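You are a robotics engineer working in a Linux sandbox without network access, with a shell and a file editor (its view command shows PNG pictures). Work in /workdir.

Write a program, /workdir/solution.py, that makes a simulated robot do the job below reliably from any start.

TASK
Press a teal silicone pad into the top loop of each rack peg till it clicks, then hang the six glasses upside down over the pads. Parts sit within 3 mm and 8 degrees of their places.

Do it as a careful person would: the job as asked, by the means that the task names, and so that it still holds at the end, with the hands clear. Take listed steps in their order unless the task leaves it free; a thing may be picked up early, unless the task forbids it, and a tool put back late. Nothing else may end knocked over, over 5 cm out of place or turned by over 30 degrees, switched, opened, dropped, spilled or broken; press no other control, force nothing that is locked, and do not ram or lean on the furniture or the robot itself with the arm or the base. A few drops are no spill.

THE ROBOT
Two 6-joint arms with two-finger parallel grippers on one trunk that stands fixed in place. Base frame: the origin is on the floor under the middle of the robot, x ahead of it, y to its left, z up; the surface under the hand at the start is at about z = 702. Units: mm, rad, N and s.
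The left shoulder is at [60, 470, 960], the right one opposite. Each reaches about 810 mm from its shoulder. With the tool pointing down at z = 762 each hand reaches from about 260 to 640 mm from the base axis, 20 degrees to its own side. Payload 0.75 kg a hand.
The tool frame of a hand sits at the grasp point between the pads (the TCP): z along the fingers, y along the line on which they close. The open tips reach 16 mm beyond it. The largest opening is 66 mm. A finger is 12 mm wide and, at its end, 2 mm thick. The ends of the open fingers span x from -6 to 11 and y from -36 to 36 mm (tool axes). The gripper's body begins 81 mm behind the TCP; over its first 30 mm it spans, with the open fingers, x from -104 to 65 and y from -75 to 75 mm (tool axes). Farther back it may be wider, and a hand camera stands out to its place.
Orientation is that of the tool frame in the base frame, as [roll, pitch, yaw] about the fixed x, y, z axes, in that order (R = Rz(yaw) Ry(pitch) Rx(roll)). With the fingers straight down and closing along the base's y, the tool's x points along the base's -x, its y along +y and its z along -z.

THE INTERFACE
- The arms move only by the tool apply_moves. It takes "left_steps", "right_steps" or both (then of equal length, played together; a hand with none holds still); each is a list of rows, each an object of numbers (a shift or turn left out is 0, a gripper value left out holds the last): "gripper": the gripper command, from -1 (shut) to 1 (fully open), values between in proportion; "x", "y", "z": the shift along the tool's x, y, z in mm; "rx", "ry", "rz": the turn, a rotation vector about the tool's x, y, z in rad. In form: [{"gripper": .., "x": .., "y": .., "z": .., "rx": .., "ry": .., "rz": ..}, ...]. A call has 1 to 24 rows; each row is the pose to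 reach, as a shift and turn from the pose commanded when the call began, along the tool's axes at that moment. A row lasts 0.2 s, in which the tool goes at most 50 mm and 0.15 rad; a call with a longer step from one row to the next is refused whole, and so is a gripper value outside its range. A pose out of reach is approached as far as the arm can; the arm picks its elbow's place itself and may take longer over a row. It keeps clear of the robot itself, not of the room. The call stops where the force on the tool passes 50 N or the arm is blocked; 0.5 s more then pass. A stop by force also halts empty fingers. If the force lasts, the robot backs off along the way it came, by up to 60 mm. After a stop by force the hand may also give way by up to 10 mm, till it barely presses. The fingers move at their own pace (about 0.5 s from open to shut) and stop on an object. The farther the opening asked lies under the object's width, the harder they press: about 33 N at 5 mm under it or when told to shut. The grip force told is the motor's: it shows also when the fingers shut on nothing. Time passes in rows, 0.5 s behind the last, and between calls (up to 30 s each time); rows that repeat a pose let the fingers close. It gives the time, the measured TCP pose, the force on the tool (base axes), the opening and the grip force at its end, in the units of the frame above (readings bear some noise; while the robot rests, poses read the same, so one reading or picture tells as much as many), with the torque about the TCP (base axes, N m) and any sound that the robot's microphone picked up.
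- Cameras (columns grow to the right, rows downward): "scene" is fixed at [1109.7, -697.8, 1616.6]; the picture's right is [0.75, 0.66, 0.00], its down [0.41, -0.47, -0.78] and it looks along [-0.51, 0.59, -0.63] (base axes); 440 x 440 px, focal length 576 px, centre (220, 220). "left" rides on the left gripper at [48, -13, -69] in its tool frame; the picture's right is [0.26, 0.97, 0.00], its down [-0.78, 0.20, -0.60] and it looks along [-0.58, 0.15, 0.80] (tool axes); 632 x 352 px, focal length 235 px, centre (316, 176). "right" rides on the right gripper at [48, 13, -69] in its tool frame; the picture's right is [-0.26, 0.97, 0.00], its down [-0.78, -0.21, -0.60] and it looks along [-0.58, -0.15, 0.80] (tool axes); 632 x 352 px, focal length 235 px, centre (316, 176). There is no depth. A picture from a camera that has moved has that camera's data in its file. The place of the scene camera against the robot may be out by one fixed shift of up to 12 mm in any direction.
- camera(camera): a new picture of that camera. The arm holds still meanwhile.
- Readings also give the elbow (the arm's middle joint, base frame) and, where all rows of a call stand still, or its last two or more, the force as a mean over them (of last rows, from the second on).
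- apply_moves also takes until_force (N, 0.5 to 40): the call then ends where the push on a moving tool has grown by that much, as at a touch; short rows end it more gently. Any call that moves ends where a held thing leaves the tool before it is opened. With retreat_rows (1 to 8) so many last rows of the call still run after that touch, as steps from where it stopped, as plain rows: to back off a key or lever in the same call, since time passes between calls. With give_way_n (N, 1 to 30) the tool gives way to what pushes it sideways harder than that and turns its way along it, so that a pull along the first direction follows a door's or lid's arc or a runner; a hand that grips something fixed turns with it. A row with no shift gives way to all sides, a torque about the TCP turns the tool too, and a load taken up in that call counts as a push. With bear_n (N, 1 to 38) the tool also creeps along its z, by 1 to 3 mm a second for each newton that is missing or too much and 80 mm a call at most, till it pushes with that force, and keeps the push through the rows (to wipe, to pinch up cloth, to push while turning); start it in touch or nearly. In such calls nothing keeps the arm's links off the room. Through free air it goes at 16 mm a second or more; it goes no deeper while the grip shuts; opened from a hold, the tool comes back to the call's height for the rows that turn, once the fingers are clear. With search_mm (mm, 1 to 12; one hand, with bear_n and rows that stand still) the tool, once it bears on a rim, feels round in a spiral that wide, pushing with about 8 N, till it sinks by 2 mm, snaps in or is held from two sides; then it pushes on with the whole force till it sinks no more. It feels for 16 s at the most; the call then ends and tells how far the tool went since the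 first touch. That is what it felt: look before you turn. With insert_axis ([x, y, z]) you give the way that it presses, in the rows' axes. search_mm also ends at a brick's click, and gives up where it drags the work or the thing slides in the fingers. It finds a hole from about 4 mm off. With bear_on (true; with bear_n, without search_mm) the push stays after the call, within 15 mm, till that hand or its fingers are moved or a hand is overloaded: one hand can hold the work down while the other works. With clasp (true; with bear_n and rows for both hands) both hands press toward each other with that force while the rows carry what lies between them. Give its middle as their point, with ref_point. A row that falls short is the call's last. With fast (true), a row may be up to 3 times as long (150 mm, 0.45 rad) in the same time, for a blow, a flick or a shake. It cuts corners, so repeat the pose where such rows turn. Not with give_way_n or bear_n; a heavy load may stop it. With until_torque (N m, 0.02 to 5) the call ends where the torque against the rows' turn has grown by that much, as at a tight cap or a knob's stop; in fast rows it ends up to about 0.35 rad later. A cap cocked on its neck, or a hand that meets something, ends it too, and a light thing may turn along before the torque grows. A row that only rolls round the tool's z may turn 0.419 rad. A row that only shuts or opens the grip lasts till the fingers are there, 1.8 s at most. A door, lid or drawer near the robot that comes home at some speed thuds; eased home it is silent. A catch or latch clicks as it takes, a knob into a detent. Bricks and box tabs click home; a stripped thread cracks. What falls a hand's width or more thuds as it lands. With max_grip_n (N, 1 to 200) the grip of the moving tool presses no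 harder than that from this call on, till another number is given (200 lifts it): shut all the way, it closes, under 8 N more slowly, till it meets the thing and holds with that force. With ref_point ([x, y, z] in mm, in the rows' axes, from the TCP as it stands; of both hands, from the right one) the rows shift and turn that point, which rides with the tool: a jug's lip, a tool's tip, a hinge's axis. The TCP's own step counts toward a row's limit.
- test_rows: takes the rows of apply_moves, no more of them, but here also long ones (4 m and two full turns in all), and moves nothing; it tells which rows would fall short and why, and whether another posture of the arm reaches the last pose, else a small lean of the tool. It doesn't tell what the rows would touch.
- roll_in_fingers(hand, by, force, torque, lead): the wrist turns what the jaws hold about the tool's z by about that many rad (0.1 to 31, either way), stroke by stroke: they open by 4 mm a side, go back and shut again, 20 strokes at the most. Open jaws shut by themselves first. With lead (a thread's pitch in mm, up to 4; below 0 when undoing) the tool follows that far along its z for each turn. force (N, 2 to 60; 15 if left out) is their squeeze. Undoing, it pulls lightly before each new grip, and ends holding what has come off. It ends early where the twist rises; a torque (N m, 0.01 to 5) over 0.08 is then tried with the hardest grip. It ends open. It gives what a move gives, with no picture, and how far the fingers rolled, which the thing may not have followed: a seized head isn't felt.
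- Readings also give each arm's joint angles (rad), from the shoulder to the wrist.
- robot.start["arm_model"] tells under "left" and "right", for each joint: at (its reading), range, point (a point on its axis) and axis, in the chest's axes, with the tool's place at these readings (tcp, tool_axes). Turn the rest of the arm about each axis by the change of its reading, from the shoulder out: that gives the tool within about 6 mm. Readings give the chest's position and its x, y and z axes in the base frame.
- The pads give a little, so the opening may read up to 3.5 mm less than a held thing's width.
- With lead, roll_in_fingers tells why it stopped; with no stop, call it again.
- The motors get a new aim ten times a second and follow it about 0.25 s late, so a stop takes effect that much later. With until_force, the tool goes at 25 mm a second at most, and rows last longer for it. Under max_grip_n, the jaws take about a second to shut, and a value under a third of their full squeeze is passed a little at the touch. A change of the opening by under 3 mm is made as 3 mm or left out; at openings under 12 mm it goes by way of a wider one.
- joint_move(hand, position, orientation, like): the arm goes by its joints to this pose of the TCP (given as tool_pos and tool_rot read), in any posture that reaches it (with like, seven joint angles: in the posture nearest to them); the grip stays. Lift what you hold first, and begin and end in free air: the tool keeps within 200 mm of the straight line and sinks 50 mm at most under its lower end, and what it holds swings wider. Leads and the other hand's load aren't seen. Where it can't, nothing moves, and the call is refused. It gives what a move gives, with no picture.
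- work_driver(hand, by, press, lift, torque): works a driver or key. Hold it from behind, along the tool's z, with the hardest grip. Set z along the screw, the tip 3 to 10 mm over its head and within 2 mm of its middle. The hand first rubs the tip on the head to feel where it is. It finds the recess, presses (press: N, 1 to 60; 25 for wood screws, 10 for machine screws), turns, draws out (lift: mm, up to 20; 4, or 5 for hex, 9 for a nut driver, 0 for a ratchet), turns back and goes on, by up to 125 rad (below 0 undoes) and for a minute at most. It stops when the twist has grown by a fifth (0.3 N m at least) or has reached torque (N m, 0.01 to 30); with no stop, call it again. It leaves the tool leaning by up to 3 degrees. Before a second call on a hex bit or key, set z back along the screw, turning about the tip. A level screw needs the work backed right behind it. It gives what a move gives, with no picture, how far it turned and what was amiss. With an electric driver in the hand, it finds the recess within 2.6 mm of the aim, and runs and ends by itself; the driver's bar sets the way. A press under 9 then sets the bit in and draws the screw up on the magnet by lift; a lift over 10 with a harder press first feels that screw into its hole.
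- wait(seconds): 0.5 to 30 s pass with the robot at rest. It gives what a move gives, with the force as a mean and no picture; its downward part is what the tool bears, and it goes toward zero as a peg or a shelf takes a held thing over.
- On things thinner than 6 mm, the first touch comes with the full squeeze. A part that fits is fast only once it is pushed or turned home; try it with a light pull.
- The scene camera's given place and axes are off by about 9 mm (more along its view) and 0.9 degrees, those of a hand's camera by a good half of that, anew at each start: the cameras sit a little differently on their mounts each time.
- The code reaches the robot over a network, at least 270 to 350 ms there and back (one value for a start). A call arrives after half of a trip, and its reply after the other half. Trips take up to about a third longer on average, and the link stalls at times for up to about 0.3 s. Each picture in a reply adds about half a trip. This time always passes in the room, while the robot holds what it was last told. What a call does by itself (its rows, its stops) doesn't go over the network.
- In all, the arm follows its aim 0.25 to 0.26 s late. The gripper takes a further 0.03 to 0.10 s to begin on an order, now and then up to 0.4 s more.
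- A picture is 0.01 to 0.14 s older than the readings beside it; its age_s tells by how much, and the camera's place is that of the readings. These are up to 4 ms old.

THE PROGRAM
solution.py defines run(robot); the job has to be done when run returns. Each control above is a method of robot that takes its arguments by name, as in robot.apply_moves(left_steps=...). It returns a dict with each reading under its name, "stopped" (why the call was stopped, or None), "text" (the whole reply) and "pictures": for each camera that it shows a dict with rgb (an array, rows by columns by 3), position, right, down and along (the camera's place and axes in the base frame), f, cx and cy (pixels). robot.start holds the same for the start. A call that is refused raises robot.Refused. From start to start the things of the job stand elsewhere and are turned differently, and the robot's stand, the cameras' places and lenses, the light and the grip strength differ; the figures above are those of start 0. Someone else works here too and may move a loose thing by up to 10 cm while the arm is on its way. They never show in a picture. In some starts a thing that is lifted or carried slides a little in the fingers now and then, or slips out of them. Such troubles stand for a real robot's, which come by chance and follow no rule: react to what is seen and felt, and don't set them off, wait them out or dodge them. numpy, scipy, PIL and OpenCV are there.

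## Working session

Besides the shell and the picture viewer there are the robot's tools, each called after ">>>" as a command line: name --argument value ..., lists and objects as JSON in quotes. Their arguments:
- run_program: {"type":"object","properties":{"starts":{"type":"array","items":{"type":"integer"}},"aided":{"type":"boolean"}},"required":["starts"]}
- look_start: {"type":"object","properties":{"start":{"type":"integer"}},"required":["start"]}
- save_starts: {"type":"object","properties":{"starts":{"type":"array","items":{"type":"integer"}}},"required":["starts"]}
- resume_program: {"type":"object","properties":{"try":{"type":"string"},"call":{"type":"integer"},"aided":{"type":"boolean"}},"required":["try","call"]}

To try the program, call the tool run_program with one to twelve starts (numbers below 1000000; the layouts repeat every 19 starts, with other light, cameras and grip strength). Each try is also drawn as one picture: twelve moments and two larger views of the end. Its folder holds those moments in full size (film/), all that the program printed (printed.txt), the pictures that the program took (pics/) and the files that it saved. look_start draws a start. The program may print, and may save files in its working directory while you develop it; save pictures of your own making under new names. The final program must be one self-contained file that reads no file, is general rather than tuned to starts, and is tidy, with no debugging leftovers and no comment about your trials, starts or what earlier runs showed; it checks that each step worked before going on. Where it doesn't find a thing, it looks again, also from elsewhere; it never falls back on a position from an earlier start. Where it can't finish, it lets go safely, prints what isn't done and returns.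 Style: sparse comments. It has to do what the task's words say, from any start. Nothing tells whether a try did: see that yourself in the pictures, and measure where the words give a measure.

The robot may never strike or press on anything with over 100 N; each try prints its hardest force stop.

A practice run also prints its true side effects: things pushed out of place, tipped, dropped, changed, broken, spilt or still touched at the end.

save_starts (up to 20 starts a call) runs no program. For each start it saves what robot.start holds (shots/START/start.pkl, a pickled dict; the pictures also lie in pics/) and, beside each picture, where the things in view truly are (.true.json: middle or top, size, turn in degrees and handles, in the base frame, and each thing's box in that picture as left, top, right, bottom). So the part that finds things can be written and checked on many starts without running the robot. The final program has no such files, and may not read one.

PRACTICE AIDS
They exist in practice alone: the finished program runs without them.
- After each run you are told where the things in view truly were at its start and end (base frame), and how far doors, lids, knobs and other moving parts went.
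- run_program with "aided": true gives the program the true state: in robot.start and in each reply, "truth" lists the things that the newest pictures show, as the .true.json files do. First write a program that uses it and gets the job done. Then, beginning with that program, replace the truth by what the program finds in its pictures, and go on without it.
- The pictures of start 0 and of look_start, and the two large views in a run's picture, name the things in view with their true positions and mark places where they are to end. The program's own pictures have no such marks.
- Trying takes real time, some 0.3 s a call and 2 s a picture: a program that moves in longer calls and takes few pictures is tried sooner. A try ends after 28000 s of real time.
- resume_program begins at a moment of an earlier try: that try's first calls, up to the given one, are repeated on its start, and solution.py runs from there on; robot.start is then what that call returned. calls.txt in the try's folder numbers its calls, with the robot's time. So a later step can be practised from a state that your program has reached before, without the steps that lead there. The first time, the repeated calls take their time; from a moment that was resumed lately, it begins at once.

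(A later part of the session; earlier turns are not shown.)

```bash
cd /workdir && cat src/i_pads.py && cat src/e_pad.py
```

```text
# ---- Setting things aside

def in_the_way(way, spots, margin):
    gaps = off_rack(way, spots)
    return gaps.min(0) < np.minimum(margin, gaps[0] - 1)


def pad_can_stay(way, spots, margin=0):
    gaps, hemmed_in = off_rack(way, spots) - margin, np.maximum(255 - spots[..., 0], 0)
    return (gaps.min(0) > 45) & (gaps[-1] > 60 + hemmed_in) & (nearest(spots, SHOULDER["right"]) < 575 - margin)


def free_spots(cell):
    """Spots on the strip of table next to the robot, well in from its edges."""
    spots = grid(np.arange(258, 420, 11), np.arange(-601, 600, 11), [cell.table])
    x, y, _ = spots.T
    spots = spots[(x > 172 + 0.23 * np.abs(y)) & (x < 490 + 0.3 * y) & (place(inv(cell.way[0]), spots)[:, 1] < 420)]
    return spots[(nearest(spots, cell.pads) > 62) & (nearest(spots, cell.glasses) > 120)]


def pad_places(cell, arm):
    """Spots for a held pad, each with the tool poses that set it down as near upright as can be."""
    spots = free_spots(cell)
    spots = spots[pad_can_stay(cell.rack[None], spots, 15)]
    lasting = pad_can_stay(cell.way[np.argmin(apart(cell.way, cell.rack)):], spots, 15)
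    tilt = np.ceil((angle_between(arm.pad[:3, 2], -Z) - 55 * DEG) / (np.pi / 2)) * np.pi / 2
    for spot in spots[np.argsort(spots[:, 0] + 0.5 * np.abs(spots[:, 1] + 200) - 1000 * lasting)]:
        pads = resting_pad(cell, spot, SPINS, -tilt * np.sign(arm.pad[0, 2]))
        if tilt:
            next_grips = cap_grips(cell, pads[0], heading_of(pads[:, :3, 2]), STEEP)
            pads = pads[(cell.room(arm, next_grips, 52) > 10) & (arm.leeway(next_grips) > 0.25)]
        if len(pads):
            yield spot + cell.size * PAD_HEIGHT * Z, pads @ inv(arm.pad)


def glass_places(cell, arm):
    spots = free_spots(cell)
    spots = spots[off_rack(cell.way, spots).min(0) > 100]
    stance = shift(cell.size * GLASS_HEIGHT * Z) @ turn(0, np.pi) if arm.holds_foot else np.eye(4)
    for spot in spots[np.argsort(nearest(spots, cell.left.tool[:3, 3]))]:
        yield spot, shift(spot) @ turn(2, SPINS) @ stance @ inv(arm.glass)


def set_aside(cell, arm):
    """Sets what the hand holds on a free spot next to the robot, off the rack's way."""
    places, things = (glass_places, cell.glasses) if arm.pad is None else (pad_places, cell.pads)
    width = np.clip(arm.width + 17, 30, OPEN)
    for spot, tools in places(cell, arm):
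        tool = cell.choose_low(arm, tools, width)
        if tool is not None:
            LOG('aside', spot, 'lean', angle_between(tool[:3, 2], -Z) / DEG)
            cell.travel(arm, shift(60 * Z) @ tool)
            with arm.dip():
                arm.line(shift(6 * Z) @ tool, speed=70)
                arm.line(shift(-1.5 * Z) @ tool, speed=15)
                arm.release(width)
            return things.append(spot)
    raise Failed("there is no free place on the table")


# ---- Handling pads. One that has fallen over is righted by quarter turns, from one steep lean to the other.

STEEP = 41 * DEG


def resting_pad(cell, spot, heading, tilt):
    height = cell.table + cell.size * np.interp(abs(tilt), (0, np.pi / 2, np.pi), (10, 16.75, 6))
    return shift([*spot[:2], height]) @ turn(2, heading) @ turn(1, tilt) @ shift(6 * cell.size * Z)


def find_pad(cell, view, spot):
    """The pose of a pad on the table, upright, on its edge or upside down, and how well it fits."""
    def fit(heading, tilt, spread=(0.002, 0.002, 0.002, 4, 4, 0.3)):
        return fit_pad(view, resting_pad(cell, spot, heading, tilt), spread, cell.size)

    seen, quality = fit(0, 0)
    if quality < 0.6:
        return max((fit(heading, np.pi / 2, (0.3, 0.002, 0.002, 0.3, 4, 4)) for heading in SPINS[::9]),
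                   key=lambda f: f[1])
    return fit(0, np.pi) if shows_plug(view, seen, cell.size) else (seen, quality)


def cap_grips(cell, pad, spin, lean):
    middle = np.maximum(place(pad, -6 * cell.size * Z), (-np.inf, -np.inf, cell.table + 8))
    return shift(middle) @ turn(2, spin) @ turn(1, np.pi + lean) @ shift(3 * Z - TIP)


def go_over_pad(cell, pad):
    """Brings a hand over a pad. Returns its arm and the tool pose that takes the pad across its cap."""
    spins = SPINS[::2] if abs(pad[2, 2]) > 0.5 else heading_of(pad[:3, 2]) + np.array([0, np.pi])
    leans = [0, STEEP] + ([15 * DEG, -15 * DEG, 30 * DEG] if pad[2, 2] > 0.5 else [])
    tools = cap_grips(cell, pad, *grid(spins, leans).T)
    for arm in (cell.right, cell.left):
        grip = cell.choose_low(arm, tools, 52, 50 * angle_between(tools[:, :3, 2], -pad[:3, 2]))
        if grip is not None:
            cell.travel(arm, shift(60 * Z) @ grip, width=52)
            return arm, grip
    raise Failed("a pad lies where no hand can get at it")


def check_pad(cell, arm, view):
    seen, quality = fit_pad(view, arm.tool @ arm.pad, (0.002, 0.002, 0.002, 2.5, 0.7, 1.5), cell.size)
    LOG('  held', untwist(inv(arm.tool @ arm.pad) @ seen)[3:], quality, arm.width)
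    KEEP('held', view=view, seen=seen, size=cell.size)
    if quality < 0.5 or arm.width < 20:
        raise Failed("a pad doesn't sit right between the fingers")
    arm.pad = inv(arm.tool) @ seen
    return arm.pad


def lift_pad(cell, arm, pad, grip):
    with arm.dip():
        arm.line(shift(25 * Z) @ grip, shift(1.5 * Z) @ grip, speed=70)
        arm.settle(grip, (0.9, 1.8, 0.9))
        view = arm.look()
        seen, quality = fit_pad(view, pad, (0.002, 0.002, 0.002, 1.5, 1.5, 1), cell.size)
        LOG('  between', (seen - pad)[:3, 3], quality)
        KEEP('between', view=view, seen=seen, size=cell.size)
        if quality < 0.5 or norm((seen - pad)[:3, 3]) > 5:
            raise Failed("a pad has moved")
        held = inv(arm.tool) @ seen
        arm.pad = frame_along(unit(held[:3, 2] * [1, abs(pad[2, 2]), 1]), held[:3, 3] * [1, 0, 1])
        arm.grip(0)
        LOG('  gripped', arm.width)
    check_pad(cell, arm, arm.look())
    return arm


def take_pad(cell, index):
    """Lifts a loose pad. Returns the arm that holds it."""
    pad = resting_pad(cell, cell.pads.pop(index), 0, 0)
    for _ in range(4):
        arm, grip = go_over_pad(cell, pad)
        view, expected = arm.look(), pad
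        spots = [spot for spot in cell.spot_loose_pads([view]) if nearest(spot, cell.pads) > 20] or [pad[:3, 3]]
        pad, quality = find_pad(cell, view, spots[np.argmin(nearest(spots, pad[:3, 3]))])
        moved = (pad - expected)[:3, 3]
        LOG('pad', arm.side, pad[:3, 3], moved, quality, 'lean', angle_between(grip[:3, 2], -Z) / DEG, pad[:3, 2] if pad[2, 2] < 0.5 else '')
        KEEP('pad', view=view, seen=pad, size=cell.size)
        if quality > 0.6 and norm(moved) < 12 and angle_between(pad[:3, 2], expected[:3, 2]) < 8 * DEG:
            return lift_pad(cell, arm, pad, shift(moved) @ grip)
    raise Failed("a pad isn't where it was seen")


def take_pad_off_loop(cell, peg):
    pad = cell.rack @ shift(cell.seat(peg) + 4 * Z)
    arm, grip = go_over_pad(cell, pad)
    seen, _ = fit_pad(arm.look(), pad, (0.002, 0.002, 0.002, 4, 4, 0.3), cell.size)
    LOG('perched', (seen - pad)[:3, 3], _)
    return lift_pad(cell, arm, seen, shift((seen - pad)[:3, 3]) @ grip)


def push_home(arm, tool):
    """Touches down right over a pose, then presses harder and harder till there is a click or the fingers slide."""
    target, arm.heard = place(tool, TIP), ""
    for allowed in (1.2, 1.3, 1.5, 1.8, np.inf):
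        arm.settle(shift(9.5 * Z) @ tool, (0.6, 0.6, 1.5))
        arm.line(shift(3 * Z) @ tool, speed=12, loaded=True)
        miss = (target - place(arm.tool, TIP)) * [1, 1, 0]
        LOG('   touch', place(arm.tool, TIP) - target)
        if norm(miss) < allowed:
            break
        tool = shift(miss / 2) @ tool
    heights = []
    for force in (5, 12, 19, 26, 33, 39):
        arm.push(tool, -force * Z)
        heights.append(place(arm.tool, TIP)[2])
        LOG('   push', force, place(arm.tool, TIP) - target, arm.force, arm.width)
        if "snap" in arm.heard or heights[-1] < heights[0] - 2.5:
            break
    arm.push(arm.tool, -2 * Z)


def press_on_loop(cell, peg):
    """Presses the pad in the right hand into a peg's loop or, with the fingertips, the pad that lies there.
    Tells whether it clicked."""
    arm = cell.right
    held, width = (shift(TIP) @ turn(1, np.pi), 14) if arm.pad is None else (arm.pad, 46)
    seat = cell.seat(peg) + 0.8 * np.sign(LOOPS[peg, 0]) * X  # a pad tips over toward its loop's open side
    tool = cell.choose_low(arm, cell.rack @ shift(seat) @ turn(2, SPINS) @ inv(held), width)
    if tool is None:
        raise Failed("a peg is out of reach")
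    seated = inv(cell.rack) @ tool @ held
    LOG('press', peg, width)
    cell.travel(arm, shift(60 * Z) @ tool, width)
    with arm.dip():
        arm.line(shift(14 * Z) @ tool, speed=60)
        view = arm.look()
        held = held if arm.pad is None else check_pad(cell, arm, view)
        with suppress(Failed):
            push_home(arm, cell.sight_rack(arm, view) @ seated @ inv(held))
        arm.release(width)
    view = arm.look()
    cell.sight_rack(arm, view)
    if not cell.shows_pad(view, peg) and not cell.shows_pad(cell.seek_rack(), peg):
        raise Failed("a pad doesn't stay in its loop")
    return "snap" in arm.heard


def fit_next_pad(cell, failures):
    if len(cell.padded) == 6:
        return True
    peg = min(set(range(6)) - cell.padded)
    if failures and cell.shows_pad(cell.seek_rack(), peg):
        arm = take_pad_off_loop(cell, peg)
    elif cell.pads:
        arm = take_pad(cell, failures % len(cell.pads))
    else:
        raise Failed("a pad wasn't found")
    if arm is cell.left or angle_between(arm.pad[:3, 2], -Z) > 20 * DEG:
        set_aside(cell, arm)
    elif any(press_on_loop(cell, peg) for _ in range(2)):
        cell.padded.add(peg)
    else:
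        raise Failed("a pad doesn't click in")
    return False
# ---- Pads: the origin is the middle of the cap's top, z points away from the plug

PAD_HEIGHT, SEATED = 16.0, 12.0


def teal(rgb):
    r, g, b = blur(balanced(rgb), 0.7).transpose(2, 0, 1)
    return (np.minimum(g, b + 0.1 * g) - r - np.maximum(b - g, 0)) / (g + 18)


def pad_points(size):
    return size * np.vstack([ring(15.9, -1.2, 48), ring(16.75, -2.2, 48), ring(16.75, -10.8, 48), ring(9.3, -16, 24)])


def spot_pads(view, table, size):
    """Places of teal patches if they lay on the table, and their areas as shares of a whole pad's."""
    rgb, camera, _ = view
    mask = cv2.morphologyEx(np.uint8(teal(rgb) > 0.28), cv2.MORPH_OPEN, np.ones((2, 2), np.uint8), anchor=(0, 0))
    labels, count = ndimage.label(cv2.morphologyEx(mask, cv2.MORPH_CLOSE, np.ones((5, 5), np.uint8)))
    found = []
    for patch in (np.argwhere((labels == k + 1))[:, ::-1] + 1 for k in range(count)):
        spot = on_level(camera, patch.mean(0), table + PAD_HEIGHT * size)
        if len(patch) < 25 or norm(spot - camera[:3, 3]) > 800:
            continue
        for _ in range(3):
            m = cv2.moments(cv2.convexHull(np.float32(project(camera, spot + pad_points(size)))))
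            drift = patch.mean(0) - np.array([m["m10"], m["m01"]]) / m["m00"]
            spot = on_level(camera, project(camera, spot) + drift, spot[2])
        if len(patch) > 0.3 * m["m00"]:
            found.append((spot, len(patch) / m["m00"]))
    return found


def fit_pad(view, guess, spread, size):
    """Fits a pad's outline. Returns its pose and the share of the unhidden outline that fits."""
    rgb, camera, hidden = view
    colour, points, spread = teal(rgb), pad_points(size), np.asarray(spread, float)
    inside = np.float32(np.where(hidden, 0, np.clip((colour - 0.28) * 8, -1, 1)))
    core = np.vstack([ring(r * size, h * size, 16) for r in (8, 15) for h in (-1.5, -8.5)])
    step = search([lambda d, s=s: sample(blur(inside, s), project(camera, place(guess @ twist(d), core))).mean(1)
                   - 0.003 * norm(d / spread) ** 2 for s in (6, 4, 2)], spread, 500)
    redness = np.maximum(balanced(rgb) @ np.float32([1.2, -0.6, -0.6]) + 150, 0)
    for reach, by_hue in ((10, 250), (6, 250), (3, 100), (2, 0)):
        pixels = project(camera, place(guess @ twist(step), points))
        hull = cv2.convexHull(np.float32(pixels), returnPoints=False)[:, 0]
        pixels = pixels[hull]
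        normals = unit(unit(np.roll(pixels, -1, 0) - pixels) + unit(pixels - np.roll(pixels, 1, 0)))[:, ::-1] * [1, -1]
        clear = in_view(pixels, 5) & (sample(np.float32(hidden), pixels[None])[0] < 0.5)
        found, seen = rising_edges(redness + by_hue * np.clip(0.36 - colour, 0, 0.26), pixels, normals, reach)
        use = found & clear

        def misfit(d):
            gaps = ((project(camera, place(guess @ twist(d), points[hull])) - seen) * normals).sum(1)
            return np.r_[gaps[use], d / spread]

        fit = least_squares(misfit, step, loss="soft_l1", f_scale=reach / 4, x_scale=spread, ftol=1e-4)
        step = fit.x
    return guess @ twist(step), (np.abs(fit.fun[:-6]) < 1.2).sum() / max(clear.sum(), 15)


def shows_plug(view, pad, size):
    """Whether rings show in what should be a pad's smooth top."""
    rings = size * np.array([ring(r, -3, 48) for r in np.arange(6, 14.1, 0.5)])
    shades = sample(np.log(grey(view.rgb) + 5), project(inv(pad) @ view.camera, rings)).reshape(-1, 8, 6).mean(2)
    return np.median(np.abs(shades[2:] - shades[:-2]).max(0)) > 0.075
```

```bash
cd /workdir && cat src/a_geometry.py src/b_arm.py src/g_room.py
```

```text
import itertools
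from collections import namedtuple
from contextlib import contextmanager, suppress

import cv2
import numpy as np
from scipy import ndimage
from scipy.optimize import least_squares
from scipy.spatial import cKDTree
from scipy.spatial.transform import Rotation

DEG = np.pi / 180
SPINS = np.arange(-180, 180, 5) * DEG
X, Y, Z = np.eye(3)
SIDES = ("left", "right")


class Failed(Exception):
    pass


# ---- Geometry

def norm(v):
    return np.linalg.norm(v, axis=-1)


def unit(v):
    return np.asarray(v) / (norm(v)[..., None] + 1e-12)


def pose(rot=np.eye(3), at=(0, 0, 0)):
    rot, at = np.asarray(rot), np.asarray(at)
    out = np.zeros(np.broadcast_shapes(rot.shape[:-2], at.shape[:-1]) + (4, 4))
    out[..., :3, :3], out[..., :3, 3], out[..., 3, 3] = rot[..., :3, :3], at, 1
    return out


def shift(by):
    return pose(at=by)


def turn(axis, angle):
    out = np.zeros(np.shape(angle) + (4, 4))
    i, j = (axis + 1) % 3, (axis + 2) % 3
    out[..., axis, axis] = out[..., 3, 3] = 1
    out[..., i, i] = out[..., j, j] = np.cos(angle)
    out[..., j, i], out[..., i, j] = np.sin(angle), -np.sin(angle)
    return out


def inv(frame):
    back = np.swapaxes(frame[..., :3, :3], -1, -2)
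    return pose(back, -(back @ frame[..., :3, 3:])[..., 0])


def place(frame, points):
    points = np.asarray(points, float)
    moved = points @ np.swapaxes(frame[..., :3, :3], -1, -2)
    return moved + (frame[..., :3, 3] if points.ndim == 1 else frame[..., None, :3, 3])


def twist(step):
    return pose(Rotation.from_rotvec(step[..., :3]).as_matrix(), step[..., 3:6])


def untwist(frame):
    return np.concatenate([Rotation.from_matrix(frame[..., :3, :3]).as_rotvec(), frame[..., :3, 3]], -1)


def blend(a, b, share):
    return a @ twist(np.multiply.outer(share, untwist(inv(a) @ b)))


def aim(heading, dip, roll=0.0):
    """The tool points along heading, dip below the level; at roll 0 its camera is underneath."""
    return turn(2, heading) @ turn(1, np.pi / 2 + dip) @ turn(2, roll)


def frame_along(axis, at):
    side = unit(np.cross(Y if abs(axis[1]) < 0.9 else X, axis))
    return pose(np.c_[side, np.cross(axis, side), axis], at)


def heading_of(v):
    return np.arctan2(v[..., 1], v[..., 0])


def angle_between(a, b):
    return np.arccos(np.clip((unit(a) * unit(b)).sum(-1), -1, 1))


def ring(radius, height, count):
    t = np.arange(count) * 2 * np.pi / count
    return np.c_[radius * np.cos(t), radius * np.sin(t), np.full(count, height)]


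def grid(*axes):
    return np.stack(np.meshgrid(*axes, indexing="ij"), -1).reshape(-1, len(axes)).astype(float)


# ---- Kinematics

SHOULDER = {"left": np.array([60.0, 470, 960]), "right": np.array([60.0, -470, 960])}
MIRROR = {"left": -1, "right": 1}
UPPER_ARM, FOREARM, HAND = np.array([59.55, 0, 300]), 300.0, 199.7
LOWEST = np.array([-3.05, -1.815, 0.3, -3.05, 0.2, -3.05])
HIGHEST = np.array([3.05, 1.22, 3.1, 3.05, 2.199, 3.05])


def links(side, q):
    """Frames of the elbow, the wrist and the tool."""
    s, q = MIRROR[side], np.moveaxis(q, -1, 0)
    elbow = shift(SHOULDER[side]) @ turn(2, s * q[0]) @ turn(1, q[1]) @ shift(UPPER_ARM)
    wrist = elbow @ turn(1, q[2]) @ shift(FOREARM * Z)
    return elbow, wrist, wrist @ turn(2, s * q[3]) @ turn(1, q[4]) @ turn(2, s * q[5]) @ shift(HAND * Z)


def inverse(side, tool):
    """Joint angles with the elbow up; NaN out of reach."""
    s, upper, crook = MIRROR[side], norm(UPPER_ARM), np.arctan2(UPPER_ARM[0], UPPER_ARM[2])
    w = tool[..., :3, 3] - HAND * tool[..., :3, 2] - SHOULDER[side]
    cos = (norm(w) ** 2 - upper ** 2 - FOREARM ** 2) / (2 * upper * FOREARM)
    bend = np.arccos(np.where(np.abs(cos) <= 1, cos, np.nan))
    lift = np.arctan2(norm(w[..., :2]), w[..., 2]) - np.arctan2(FOREARM * np.sin(bend), upper + FOREARM * cos)
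    m = inv(turn(2, heading_of(w)) @ turn(1, lift + bend)) @ tool
    return np.stack([s * heading_of(w), lift - crook, bend + crook, s * np.arctan2(m[..., 1, 2], m[..., 0, 2]),
                     np.arccos(np.clip(m[..., 2, 2], -1, 1)), s * np.arctan2(m[..., 2, 1], -m[..., 2, 0])], -1)
# ---- Arms

OPEN = 66.0
TIP = np.array([2.8, 0, 16])
STIFFNESS = np.array([43, 265, 227, 78, 37, 10.4]) * 1e3
MOST_GIVE = np.array([0.2, 0.08, 0.06, 0.08, 0.1, 0.05])


def nominal_eye(side):
    s = -MIRROR[side]
    u, _, v = np.linalg.svd([[0.256 * s, -0.7757, -0.5768], [0.967, 0.2054 * s, 0.1528 * s], [0, -0.5968, 0.8025]])
    return pose(u @ v, [48, -13.1 * s, -69.6 - 0.8 * s])


def stride(before, after):
    """The length of a step, or of one that takes as long as its turn."""
    step = untwist(inv(before) @ after)
    return np.maximum(norm(step[..., 3:]), 340 * norm(step[..., :3]))


class Arm:
    """Moves in true coordinates: it allows for its mount, its joints' zero errors, their sag and their sticking."""

    def __init__(self, robot, side):
        self.robot, self.side = robot, side
        self.zero, self.mount, self.eye = np.zeros(6), np.eye(4), nominal_eye(side)
        self.lean, self.heard = np.zeros(6), ""
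        self.pad = self.glass = None  # the pose of what it holds, in the tool's frame
        self.read(robot.start)
        self.goal = self.q

    def read(self, reply):
        told = np.delete(reply[self.side + "_joint angles"], 2)
        tool = pose(Rotation.from_euler("xyz", reply[self.side + "_tool_rot"]).as_matrix(),
                    reply[self.side + "_tool_pos"])
        fine = inverse(self.side, pose(blend(tool, links(self.side, told)[2], 0.5), tool[:3, 3]))
        self.q = fine if np.abs(fine - told).max() < 0.02 else told
        self.width = reply[self.side + "_width"]
        self.force = np.array(reply[self.side + "_force"])
        self.stopped = reply.get("stopped")
        self.heard += str(reply.get("heard", ""))

    def forward(self, q):
        return self.mount @ links(self.side, q + self.zero)[2]

    def inverse(self, tool):
        return inverse(self.side, inv(self.mount) @ tool) - self.zero

    @property
    def tool(self):
        return self.forward(self.q)

    @property
    def camera(self):
        return self.tool @ self.eye

    @property
    def holds_foot(self):
        return self.glass is not None and self.glass[2, 2] > 0

    def leeway(self, tools):
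        """How far the joints stay from their limits at these poses; negative out of reach."""
        q = self.inverse(tools)
        return np.nan_to_num(np.minimum(q - LOWEST, HIGHEST - q).min(-1), nan=-1.0)

    def rates(self, q, point):
        """How a point of the tool moves with each joint."""
        return (place(self.forward(q + 1e-4 * np.eye(6)), point) - place(self.forward(q), point)) / 1e-4

    def friction(self, q):
        """By how much each joint sticks, and by how much it sags."""
        reach = norm((links(self.side, q)[1][:3, 3] - SHOULDER[self.side])[:2])
        play = np.array([5.5, max(0.027 * reach - 2, 3), 6.5, 1, 1, 4.5])
        return play * 0.8e-3, np.array([0, 0.027 * reach + 2, 13, 0, 0, 0]) * 1e-3

    def follow(self, path, loaded=False, rest=2, width=None):
        """Plays joint angles as rows, counted from where the arm is or, if it is loaded, from its last goal."""
        path = list(path) + [path[-1]] * rest
        if not loaded:
            self.goal = self.q
        while path:
            origin = inv(links(self.side, self.goal + self.lean - self.friction(self.goal)[1])[2])
            poses = [np.eye(4)]
            while path and len(poses) < 24 and norm(untwist(poses[-1])[:3]) < 1.8:
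                q = path.pop(0)
                play, sag = self.friction(q)
                self.lean, self.goal = np.clip(self.lean + play * (q - self.goal) / 0.002, -play, play), q
                last, new = poses[-1], origin @ links(self.side, q + self.lean - sag)[2]
                poses += [new] if stride(last, new) < 49 else [blend(last, new, 0.5), new]
            rows = [dict(zip(("rx", "ry", "rz", "x", "y", "z"), untwist(new).tolist())) for new in poses[1:]]
            if width is not None:
                rows[0]["gripper"] = float(2 * width / OPEN - 1)
            try:
                self.read(self.robot.apply_moves(**{self.side + "_steps": rows}))
            except self.robot.Refused as reason:
                self.stopped = f"refused: {reason}"
            if self.stopped:
                self.goal = self.q
                raise Failed(f"the {self.side} arm was {self.stopped}")

    def pace(self, dense, speed):
        """Rows along a finely sampled joint path, eased at both ends; speed in mm/s."""
        if not np.abs(np.diff(dense, axis=0)).max() < 0.6:
            raise Failed(f"the {self.side} arm can't reach")
        tools = self.forward(dense)
        along = np.r_[0, np.cumsum(stride(tools[:-1], tools[1:]) + 1e-6)]
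        for count in itertools.count(1):
            rate = np.minimum(np.minimum(np.arange(1, count + 1), np.arange(count, 0, -1)) / 3, 1)
            if rate.sum() * speed * 0.2 >= along[-1]:
                at = np.cumsum(rate) / rate.sum() * along[-1]
                return np.stack([np.interp(at, along, joint) for joint in dense.T], -1)

    def route(self, stops, speed):
        legs = [self.inverse(blend(a, b, np.linspace(0, 1, 16))) for a, b in zip(stops, stops[1:])]
        return self.pace(np.vstack(legs), speed)

    def line(self, *tools, speed=120, loaded=False, width=None):
        self.follow(self.route([self.forward(self.goal if loaded else self.q), *tools], speed), loaded, width=width)

    def swing(self, tool):
        self.follow(self.pace(np.linspace(self.q, self.inverse(tool), 24), 200))

    def rise(self, by, speed=70):
        self.line(shift(by * Z) @ self.tool, speed=speed)

    @contextmanager
    def dip(self, way_out=Z):
        """Whatever happens meanwhile, the hand afterwards comes straight out again as far as it went in."""
        entry = self.tool
        try:
            yield
        finally:
            self.line(shift(max((entry - self.tool)[:3, 3] @ way_out, 0) * way_out) @ self.tool, speed=70)

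    def settle(self, tool, within, part=shift(TIP)):
        """Brings a part of the tool to its place, within so much along its axes. The wrist, which sticks least,
        does the last bit."""
        target, ease = (tool @ part)[:3, 3], 1e-3 * np.array([0.25, 0.12, 0.2, 1, 1, 0.1])
        for slack in np.linspace(1, 2.2, 13):
            now = self.tool @ part
            miss = target - now[:3, 3]
            if norm(miss @ now[:3, :3] / within) < slack:
                break
            if norm(miss) > 4 or norm(untwist(inv(self.tool) @ tool)[:3]) > 1.5 * DEG:
                self.line(tool, speed=40)
            else:
                rates = self.rates(self.q, part[:3, 3]) * ease[:, None]
                self.follow([self.q + ease * (rates @ np.linalg.solve(rates.T @ rates + 2e-4 * np.eye(3), miss))])
        LOG('    settle', round((slack - 1) * 10), miss @ now[:3, :3]) if slack > 1.65 else 0

    def lower(self, tool, beyond=16):
        """Goes down to a pose, and on till the load rests on something."""
        for depth in range(1, beyond, 2):
            self.line(shift(-depth * Z) @ tool, speed=15, loaded=True)
            if self.tool[2, 3] > tool[2, 3] - depth + 4:
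                break

    def wound_up(self, q, force):
        """The goal at which the soft joints, held at these angles, make the fingertips exert this force."""
        return np.clip(q + self.rates(q, TIP) @ force / STIFFNESS, LOWEST, HIGHEST)

    def push(self, tool, force, speed=20):
        self.follow(self.pace(np.linspace(self.goal, self.wound_up(self.inverse(tool), force), 8), speed), True)

    def drag(self, tools, speed):
        """Leads a load along these poses, keeping ahead of it by as much as the soft joints give."""
        path = self.inverse(tools) + np.clip(self.goal - self.q, -MOST_GIVE, MOST_GIVE)
        self.follow(self.pace(np.vstack([self.goal, np.clip(path, LOWEST, HIGHEST)]), speed), True)
        LOG('  lag', (self.tool - tools[-1])[:3, 3].round(), ((self.goal - self.q) * 1e3).round(), self.width, round(norm(self.force))) if VERBOSE else 0

    def outward(self, point):
        return unit((point - SHOULDER[self.side]) * [1, 1, 0])

    def heave(self, tool):
        """Moves a load that the shoulder can hold but hardly raise; rather than that, the hand goes farther out."""
        tools = shift(np.outer(range(30), self.outward(tool[:3, 3]))) @ tool
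        for _ in range(5):
            raising = np.maximum(self.q[1] - self.inverse(tools)[:, 1], 0)
            self.drag(tools[[np.argmin(np.nan_to_num(raising, nan=1))]], 60)
            if self.tool[2, 3] > tool[2, 3] - 3:
                break

    def relax(self):
        with suppress(Failed):
            self.follow(self.pace(np.array([self.goal, self.q]), 100), True)

    def grip(self, width):
        self.follow([self.goal], True, 3, width)
        return self.width

    def release(self, width):
        self.pad = self.glass = None
        for _ in range(3):
            with suppress(Failed):
                if self.grip(width) > width - 0.7:
                    break

    def look(self):
        rgb = np.asarray(self.robot.camera(camera=self.side)["pictures"][self.side]["rgb"], np.uint8)
        return View(rgb, self.camera, finger_mask(self.eye, self.width))
# ---- Keeping clear of things

HAND_BOXES = np.array([[[-21, -75, -108], [21, 75, -78]], [[-35, -35, -230], [35, 35, -100]],
                       [[20, -24, -88], [62, 24, -68]], [[-107, -22, -140], [-35, 22, -87]]], float)
PLATFORM_FRONT, PLATFORM_TOP = 182.0, 835.0
RACK_POINTS = np.vstack([WIRES[:, :3], grid([-88, 88], np.arange(-105, 106, 15), [15]),
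                         grid(np.arange(-70, 71, 14), [-128, 128], [15])]
                        + [handle(np.arange(-120, 121, 6)) + (x, 0, 1.5) for x in (-5.5, 5.5)])
GLASS_POINTS = np.vstack([ring(wall_radius(h), h, 24) for h in (30, 55, 80, 104)] + [ring(28, 0, 12), ring(34.7, 5, 60)])


def hand_corners(width):
    """The last four are the fingertips."""
    fingers = [grid([-2 - 0.362 * t, 7.8 + 0.203 * t], np.multiply([-1, 1], width / 2 + 2 + 0.437 * t), [16 - t])
               for t in (55, 0)]
    return np.vstack([grid(*box.T) for box in HAND_BOXES] + fingers)


def hand_distance(local, width):
    """Roughly how far points, given in the tool's frame, lie from the hand."""
    x, y, t = local[..., 0], np.abs(local[..., 1]) - width / 2, 16 - local[..., 2]
    nearest = np.maximum.reduce([x - 7.8 - 0.203 * t, -2 - 0.362 * t - x, 0.101 * t - y, y - 2 - 0.45 * t,
                                 -t, t - 95, np.abs(x) - 26, y - 30])
    for low, high in HAND_BOXES:
        out = np.maximum(low - local, local - high)
        nearest = np.minimum(nearest, np.maximum(np.maximum(out[..., 0], out[..., 1]), out[..., 2]))
    return nearest


def clearance(arm, qs, points, table, width=OPEN, glass=None):
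    """The least distance of hand, forearm and held glass from the points, the table and the robot's platform."""
    elbow, wrist, tool = (arm.mount @ frame for frame in links(arm.side, qs + arm.zero))
    body = place(tool, hand_corners(width))
    if glass is not None:
        body = np.hstack([place(tool @ glass, GLASS_POINTS[::3]), body])
    least = np.minimum(body[:, :-4, 2].min(1) - table,
                       np.maximum(body[..., 0] - PLATFORM_FRONT, body[..., 2] - PLATFORM_TOP).min(1))
    base = body - SHOULDER[arm.side]
    least = np.minimum(least, np.maximum(norm(base[..., :2]) - 80, base[..., 2] - 50).min(1))
    points = points[cKDTree(place(tool, -130 * Z)).query(points)[0] < 300]
    if len(points):
        least = np.minimum(least, hand_distance(place(inv(tool), points), width).min(1))
        local = place(inv(wrist), points)
        local[..., 2] -= np.clip(local[..., 2], -FOREARM, 0)
        least = np.minimum(least, norm(local).min(1) - 38)
        if glass is not None:
            local = place(inv(tool @ glass), points)
            least = np.minimum(least, np.maximum(norm(local[..., :2]) - 42, np.abs(local[..., 2] - 52) - 52).min(1))
    return least
```

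```bash
cd /workdir && cat src/j_slide.py src/k_glasses.py
```

```text
# ---- Sliding the rack by an end of its handle

BAR = np.array([0, -90.0, 198])
BASE = grid([-78, 78], [-122, 0, 122], [0])
NEAR, FAR = turn(2, [0, np.pi])
TRAIL = 220.0
HAUL_REACH, SWING_REACH = 680.0, 708.0


def dragged(rack, *legs):
    """Poses that the rack passes while its handle is led along straight legs; it trails as a cart does."""
    bar, heading, poses = place(rack, BAR), heading_of(rack[:3, 1]), []
    for stop, count in legs:
        share, back = np.linspace(0, 1, count)[bool(poses):, None], heading_of(bar - stop)
        headings = back + 2 * np.arctan(np.tan((heading - back) / 2) * np.exp(-share * norm(stop - bar) / TRAIL))
        poses.append(pose(turn(2, headings - np.pi / 2), bar + share[..., None] * (stop - bar)) @ shift(-BAR))
        bar, heading = stop, headings[-1]
    return np.swapaxes(np.concatenate(poses), 0, 1)


def plan_slide(cell):
    """A way that brings all pegs within the right arm's reach, over the part of the table next to the robot."""
    rack, shoulder = cell.home, SHOULDER["right"]
    inward, onward, reach, bearing = grid([0, 20, 50, 100], [25, 50], [325, 345, 365], np.arange(30, 61, 3) * DEG).T
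    via = place(rack, BAR - np.outer(inward, X) - np.outer(onward, Y))
    goal = np.c_[shoulder[0] + reach * np.cos(bearing), shoulder[1] + reach * np.sin(bearing), via[:, 2]]
    ways = dragged(rack, (via, 4), (goal, 13))
    base = place(ways, BASE).reshape(len(ways), -1, 3)
    before = place(inv(rack), base)
    wrists = place(ways[:, -1], LOOPS * [2.1, 1.3, 1]) - shoulder
    cost = norm(wrists[..., :2]).max(1) + 0.1 * (inward + onward) + 3 * np.maximum(255 - base[..., 0].min(1), 0)
    cost += 3 * np.maximum(np.minimum(before[..., 0] + 100, -180 - before[..., 1]), 0).max(1)
    for spot in cell.glasses:
        cost += 25 * in_the_way(np.swapaxes(ways, 0, 1), spot, 60)
    return ways[np.argmin(cost)]


def apart(racks, rack):
    step = inv(rack) @ racks
    return np.maximum(norm(step[..., :2, 3]), 95 * np.abs(heading_of(step[..., :3, 0])))


def choose_hold(cell, arm, end, ahead):
    """A hold on this end of the handle, and how many of the poses ahead the arm can follow with it. For a full rack
    the hand leans to the side, which brings a finger under the handle."""
    roll, lean, flip = grid(np.arange(-45, 46, 5), np.arange(-10, 51, 10), [90, -90]).T * DEG
    bar, points = place(end, cell.size * BAR), cell.obstacles(arm)
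    holds = shift(bar) @ turn(1, roll) @ turn(0, np.pi + MIRROR[arm.side] * lean) @ turn(2, flip) @ shift(-Z)
    tools, points = cell.rack @ holds, points[norm(points - place(cell.rack, bar)) > 36]
    beyond = shift(8 * Z + 18 * arm.outward(place(ahead[-1], bar)) if cell.hung else 0 * Z) @ ahead[:, None] @ holds
    ease = np.minimum(arm.leeway(beyond), arm.leeway(beyond @ shift(-45 * Z)))
    stretch = nearest(place(ahead, bar), SHOULDER[arm.side])[:, None]
    bearable = stretch < max(stretch[0] + 5, SWING_REACH if end is NEAR else HAUL_REACH)
    runs = np.cumprod((ease > 0.1) & bearable, 0).sum(0)
    room = np.minimum(cell.room(arm, tools, 20, points=points), cell.room(arm, tools @ shift(-45 * Z), 20))
    cost = 8 * lean - 8 * runs + (-60 * np.minimum(np.abs(roll), 0.6) if cell.hung else 15 * np.abs(roll))
    best = cell.choose(arm, tools, np.where(runs > 1, room, -np.inf), cost, least=6)
    if best is None:
        raise Failed("the rack's handle is out of reach")
    LOG('  hold', arm.side, bar[1], roll[best] / DEG, lean[best] / DEG, flip[best] / DEG, room[best], runs[best], len(ahead), stretch[[0, runs[best] - 1], 0])
    return holds[best], runs[best]


@contextmanager
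def holding(cell, arm, end, ahead):
    """Holds an end of the handle meanwhile. Gives the tool's poses for those of the rack, as far as the arm gets."""
    hold, count = choose_hold(cell, arm, end, ahead)
    cell.travel(arm, cell.rack @ hold @ shift(-45 * Z), width=20)
    grip = cell.sight_rack(arm, arm.look()) @ hold
    try:
        for back in (22, 0):
            arm.line(grip @ shift(-back * Z), speed=40)
            arm.settle(grip @ shift(-back * Z), (3, 1.2, 2))
        if not 2 < arm.grip(0) < 12:
            raise Failed("the rack's handle wasn't gripped")
        yield ahead[:count] @ hold
    finally:
        cell.estimate.put(arm.tool @ inv(hold))
        cell.estimate.loosen(10)
        arm.relax()
        arm.release(20)
        arm.line(arm.tool @ shift(-45 * Z), speed=60)


def draw_near(cell):
    ahead = cell.way[min(np.argmin(apart(cell.way, cell.rack)), len(cell.way) - 2):]
    with holding(cell, cell.right, NEAR, ahead) as tools:
        for part in np.array_split(tools, -(-len(tools) // 3)) + [tools[-1:]] * 2:
            cell.right.drag(part, 45)


def led_to(rack, end, spot):
    """Poses that the rack passes while this end of its handle goes straight to a spot."""
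    return dragged(rack @ end, (spot[None], 3 + int(nearest(place(rack @ end, BAR), spot) / 12)))[0] @ end


def next_haul(cell):
    """The arm, the end and the poses that come next on the way home: the right arm takes the far end as far as it
    can, the left one takes it on, and the near end is swung after it. Each arm moves away from its shoulder."""
    rack, left, right = cell.rack, SHOULDER["left"], SHOULDER["right"]
    near, far = (place(cell.home @ end, BAR + 10 * Y) - 17 * X for end in (NEAR, FAR))
    swing = led_to(rack, NEAR, near)
    if nearest(place(rack @ FAR, BAR), far) < 45 and apart(cell.home, swing[-1]) < 32:
        return cell.right, NEAR, swing
    if nearest(place(rack @ FAR, BAR), right) > HAUL_REACH - 65:
        return cell.left, FAR, led_to(rack, FAR, far)
    aside = max(nearest(far, right) - HAUL_REACH, 0) * unit((left - far) * [1, 1, 0])
    return cell.right, FAR, led_to(rack, FAR, far + aside)


def haul_home(cell):
    """The leading end is raised, since a rack that scrapes along on all its feet judders, and its glasses wander."""
    arm, end, ahead = next_haul(cell)
    with holding(cell, arm, end, ahead) as tools:
        tools = tools @ inv(tools[0]) @ arm.tool
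        try:
            arm.push(tools[0], (4 + 1.6 * len(cell.hung)) * Z, speed=10)
            for tool in [*tools[::2], tools[-1]]:
                arm.heave(shift(9 * Z) @ tool)
        finally:
            raised = (arm.tool - tools[0])[2, 3]
            down = -Z - (arm.tool @ inv(tools[0]) @ ahead[0] @ end)[:3, 1]
            arm.push(shift(raised * down) @ arm.tool, np.zeros(3), speed=8)
            LOG('  down', raised, (arm.tool - tools[0])[2, 3], (arm.tool - tools[-1])[:2, 3])


def slide(cell, goal, near_enough, move):
    for allowed in near_enough + np.array([0, 0, 0, 0, 4, 8]):
        cell.seek_rack()
        LOG('slide: off', apart(goal, cell.rack), cell.rack[:2, 3], heading_of(cell.rack[:3, 0]) / DEG)
        LOG(OFFS()) if cell.hung else 0
        if apart(goal, cell.rack) < allowed:
            return True
        move(cell)
    raise Failed("the rack doesn't slide to its place")


def bring_rack(cell, failures):
    return slide(cell, cell.way[-1], 15 + 8 * failures, draw_near)


def return_rack(cell, failures):
    return cell.way is None or slide(cell, cell.home, 36 + 2 * failures, haul_home)


def clear_way(cell, failures):
    """Sets aside one thing that lies in the rack's way. Tells whether the way is clear."""
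    for look_again in (True, False):
        cell.way = plan_slide(cell)
        pads = [i for i, spot in enumerate(cell.pads) if not pad_can_stay(cell.way, spot)]
        glasses = [i for i, spot in enumerate(cell.glasses) if in_the_way(cell.way, spot, 60)]
        LOG('in the way', pads, glasses)
        pads.sort(key=lambda i: norm(cell.pads[i] - SHOULDER["right"]))
        jobs = [(take_glass, i) for i in glasses] + [(take_pad, i) for i in pads]
        if jobs:
            take, index = jobs[failures % len(jobs)]
            set_aside(cell, take(cell, index))
            return False
        if look_again:
            cell.survey()
    return True
# ---- Handling glasses. They are wider than the fingertips open, so the left hand takes them by the wall, and the
# right hand by the foot, slantwise and deep between its fingers, where these stand farther apart.

PEG_ORDER = (1, 4, 0, 2, 3, 5)
PINCH_HEIGHT = 94.0
FOOT_HOLD = shift([-19.4, 0, -32]) @ turn(1, -25 * DEG) @ shift(-11 * Z)


def rim_grips(cell, spot):
    """Tool poses that pinch an upright glass's wall, and how far each of them leans along it, camera up."""
    spin, lean, flip = grid(SPINS[::2], np.array([0, 18, 30, 40, 50, 60]) * DEG, [np.pi / 2, -np.pi / 2]).T
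    wall = shift(spot) @ turn(2, spin) @ shift(cell.size * np.array([39.6, 0, PINCH_HEIGHT])) @ turn(1, np.pi + 0.07)
    inset = np.c_[np.full(len(lean), -1.5), 0 * lean, 6 * np.sin(lean) - 4]
    return wall @ turn(2, flip) @ turn(1, lean) @ shift(inset), lean


def find_rim(cell, arm, spot, least):
    """Where a hand's camera sees a glass stand, near a spot, or None."""
    view = arm.look()
    found = spot_glasses([view], spot - 110, spot + 110, cell.table, cell.size, 0.75, 0)
    LOG('  rim', spot, [(f[0] - spot, round(float(f[1]), 2)) for f in found[:2]])
    KEEP('rim', view=view, guess=shift(spot), size=cell.size, table=cell.table)
    return next((other for other, score in found if score > least and nearest(other, cell.glasses) > 50), None)


def go_over_glass(cell, spot):
    """Brings a hand over a glass. Returns its arm and the tool pose that pinches the glass's wall."""
    tools, lean = rim_grips(cell, spot)
    for arm in (cell.left, cell.right):
        grip = cell.choose_low(arm, tools, 30, 50 * lean)
        if grip is not None:
            LOG('glass', spot, arm.side, 'lean', angle_between(grip[:3, 2], -Z) / DEG)
            cell.travel(arm, shift(60 * Z) @ grip, width=OPEN)
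            return arm, grip
    raise Failed("a glass stands where no hand can get at it")


def take_glass(cell, index):
    """Lifts a glass by its wall. Returns the arm that holds it."""
    spot = cell.glasses.pop(index)
    for _ in range(3):
        arm, grip = go_over_glass(cell, spot)
        seen = find_rim(cell, arm, spot, 0.27)
        if seen is None:
            raise Failed("a glass isn't where it was seen")
        moved, spot = seen - spot, seen
        if norm(moved) < 12:
            break
    else:
        raise Failed("a glass isn't made out")
    grip = shift(moved) @ grip
    TRUE('embossed', spot + 52 * Z)
    with arm.dip():
        for height in (32, 1.5):
            arm.line(shift(height * Z) @ grip, speed=50, width=30)
            seen = find_rim(cell, arm, spot, 0.2)
            if seen is not None and norm(seen - spot) > 8:
                raise Failed("a glass has moved")
        arm.settle(grip, (2.5, 1.2, 2))
        arm.glass = inv(arm.tool) @ shift(spot)
        arm.glass[1, 3] = place(inv(grip), spot)[1]
        arm.grip(0)
    LOG('  pinch', arm.width)
    if arm.width < 1.2:
        raise Failed("a glass wasn't gripped")
    return arm


def plan_handover(cell, held):
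    """Where the left hand offers the glass, level under its fingers and low, and how the right hand comes at it."""
    left, right, pinch = cell.left, cell.right, heading_of(inv(held)[:3, 3])
    x, y, heading, dip, spin = grid([280, 320, 370], [0, 60, 120], [70, 90, 110], [-15, 0, 15], SPINS[::3]).T
    for up in (170, 205, 250, 320, 400):
        offers = pose(aim(heading * DEG, dip * DEG, np.pi - pinch), np.c_[x, y, np.full(len(x), cell.table + up)])
        poses = [(right, offers @ turn(2, spin) @ shift(-back * Z) @ inv(FOOT_HOLD)) for back in (0, 50, 100)]
        poses.append((left, offers @ inv(held)))
        ease = np.min([arm.leeway(tools) for arm, tools in poses], 0)
        twisted = np.nan_to_num(np.abs(right.inverse(poses[0][1])[:, [3, 5]]).sum(1))
        order = np.argsort(0.03 * twisted - np.minimum(ease, 0.45))[:(ease > 0.3).sum()]
        for some in np.array_split(order, 8):
            room = np.min([cell.room(arm, tools[some]) for arm, tools in poses], 0)
            for best in some[room > 35]:
                LOG('handover', x[best], y[best], up, heading[best], dip[best], ease[best], left.inverse(poses[3][1][best]), right.inverse(poses[0][1][best]))
                return offers[best], spin[best]
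    raise Failed("there is no room to hand a glass over")


def find_foot(cell, glass):
    """Comes at an offered glass along its axis, looking as it goes. Returns the glass's pose."""
    arm, views = cell.right, []
    for back in (100, 70, 35):
        arm.line(glass @ shift(-back * Z) @ inv(FOOT_HOLD), speed=60)
        views.append(arm.look())
        KEEP('offer', view=views[-1], guess=glass, size=cell.size)
        for share in (back / 90, 0.35):
            spread = share * np.array([0.06, 0.06, 0.001, 3, 3, 3])
            glass, quality = fit_glass(views, glass, spread, cell.size, pivot=PINCH_HEIGHT)
        LOG('  foot', back, untwist(inv(arm.tool @ FOOT_HOLD @ shift(back * Z)) @ glass) * [57, 57, 57, 1, 1, 1], quality)
        if quality < 0.36:
            raise Failed("an offered glass isn't made out")
    return glass


def grip_foot(cell, glass):
    arm = cell.right
    for back in (16, 0):
        tool = glass @ shift(-back * Z) @ inv(FOOT_HOLD)
        arm.line(tool, speed=30)
        arm.settle(tool, (1.6, 1, 1.6 + back / 8), FOOT_HOLD)
    LOG('  at', untwist(inv(arm.tool @ FOOT_HOLD) @ glass) * [57, 57, 57, 1, 1, 1])
    if not 55 < arm.grip(0) < OPEN - 0.8:
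        LOG('  width', arm.width)
        arm.release(OPEN)
        raise Failed("the right hand doesn't get hold of a glass")
    arm.glass = FOOT_HOLD


def hand_over(cell):
    left, right = cell.left, cell.right
    offer, spin = plan_handover(cell, left.glass)
    cell.travel(left, offer @ inv(left.glass))
    LOG('  offered', left.width)
    glass, cell.at_work = left.tool @ left.glass @ turn(2, spin), None
    cell.travel(right, glass @ shift(-100 * Z) @ inv(FOOT_HOLD), width=OPEN)
    with right.dip(-glass[:3, 2]):
        grip_foot(cell, find_foot(cell, glass))
        left.release(24)
    cell.at_work = left.side


def check_glass(cell, view):
    arm = cell.right
    seen, quality = fit_glass([view], arm.tool @ arm.glass, (0.015, 0.04, 0.001, 2, 0.3, 1), cell.size)
    LOG('  held', untwist(inv(arm.tool @ FOOT_HOLD) @ seen) * [57, 57, 57, 1, 1, 1], quality, arm.width)
    KEEP('ingrip', view=view, guess=arm.tool @ arm.glass, size=cell.size, spread=(0.015, 0.04, 0.001, 2, 0.3, 1))
    if arm.width < 50:
        raise Failed("a glass has left the right hand")
    arm.glass = inv(arm.tool) @ seen
    return seen


def go_over_peg(cell, peg, hold, height):
    """Brings the right hand over a peg, a little outward, where the fingertips can pass the rack's handle.
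    Returns how the glass will hang, in the rack's frame."""
    arm, (x, y, _) = cell.right, LOOPS[peg]
    places = cell.hanging(peg) @ turn(2, np.pi * (x > 0) + SPINS / 4)
    tools = cell.rack @ places @ inv(hold)
    room = cell.room(arm, tools, points=cell.obstacles(arm, but=peg))
    best = cell.choose(arm, tools, room, 8 * np.abs(SPINS / 4) - 5 * np.clip(room, -3, 12), least=-3)
    if best is None:
        raise Failed("a peg is out of reach")
    LOG('hang', peg, SPINS[best] / 4 / DEG, room[best], arm.leeway(tools[best]))
    cell.travel(arm, cell.rack @ shift([7 * np.sign(x), 0.035 * y, height]) @ places[best] @ inv(hold), OPEN)
    return places[best]


def let_go_at(cell, peg, glass):
    arm = cell.right
    arm.rise(3, speed=20)
    arm.settle(shift(1.8 * Z) @ glass @ shift(cell.drift) @ inv(arm.glass), (0.6, 0.6, 1), arm.glass)
    LOG('  drop', (inv(glass) @ arm.tool @ arm.glass)[:3, 3], cell.drift[:2])
    cell.hung[peg] = np.inf
    arm.release(OPEN)
    arm.rise(35, speed=40)


def centre_glass(cell, peg, glass, limits):
    """From just above a peg, takes its glass up again and again till it is no farther off its pad than the limit.
    Returns the pose that it should have."""
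    arm = cell.right
    for limit in limits + (np.inf,):
        view = arm.look()
        KEEP('hung', view=view, guess=glass, size=cell.size, spread=(0.02, 0.02, 0.001, 2, 2, 2))
        seen, quality = fit_hung_glass(view, glass, cell.size)
        off = pad_under(view, seen, cell.size) if quality > 0.35 else None
        LOG('  hung', seen[:3, 3] - glass[:3, 3], seen[:2, 2] / DEG, quality, 'off', None if off is None else off @ seen[:3, :2])
        CHECK(peg, seen, off)
        if off is None and peg in cell.hung:
            raise Failed("a hung glass isn't made out")
        if off is None:
            break
        if cell.hung.get(peg) == np.inf:
            cell.drift = np.clip(cell.drift + 0.5 * np.clip(off @ seen[:3, :3], -3, 3), -3, 3)
        cell.hung[peg], glass = norm(off), pose(glass, seen[:3, 3] + off)
        if norm(off) < limit:
            break
        cell.regrips += 1
        grip_foot(cell, seen)
        del cell.hung[peg]
        check_glass(cell, arm.look())
        let_go_at(cell, peg, glass)
    return glass


def hang_glass(cell, peg):
    """Hangs the glass in the right hand over a pad."""
    arm = cell.right
    for _ in range(3):
        held, hanging = arm.glass, go_over_peg(cell, peg, arm.glass, 120)
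        view = arm.look()
        check_glass(cell, view)
        if norm((arm.glass - held)[:3, 3]) < 2.5:
            break
    goal = cell.sight_rack(arm, view) @ hanging
    with arm.dip():
        entered, past_handle = shift(np.outer([-40, -78], Z)) @ arm.tool
        arm.line(entered, speed=50)
        if arm.tool[2, 3] > entered[2, 3] + 8:
            raise Failed("a glass catches on the way to its pad")
        arm.line(past_handle, shift(12 * Z) @ goal @ inv(arm.glass), speed=70)
        arm.lower(goal @ inv(arm.glass))
        LOG('  down', (arm.tool @ arm.glass)[:3, 3] - goal[:3, 3], (arm.forward(arm.goal) @ arm.glass)[2, 3] - goal[2, 3], arm.force)
        view = arm.look()
        glass = check_glass(cell, view)
        off = pad_under(view, glass, cell.size)
        LOG('  off', off)
        arm.relax()
        if norm((glass - goal)[:3, 3]) > 10:
            raise Failed("a glass doesn't come to rest on its pad")
        goal = goal if off is None else pose(goal, glass[:3, 3] + off)
        let_go_at(cell, peg, goal)
        goal = centre_glass(cell, peg, goal, (1.5, 1.5, 1.7, 1.9, 2.1))
    LOG('  nudged', (goal - cell.rack @ hanging)[:2, 3])
    if norm((goal - cell.rack @ hanging)[:2, 3]) > 4:
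        cell.seek_rack()


def inspect_peg(cell, peg):
    """Centres the glass on a peg if need be. Tells whether there is one."""
    hanging = go_over_peg(cell, peg, FOOT_HOLD, 120)
    with cell.right.dip():
        cell.right.rise(-82)
        centre_glass(cell, peg, cell.rack @ hanging, (2.1, 2.0, 2.2, 2.5))
    return peg in cell.hung
```

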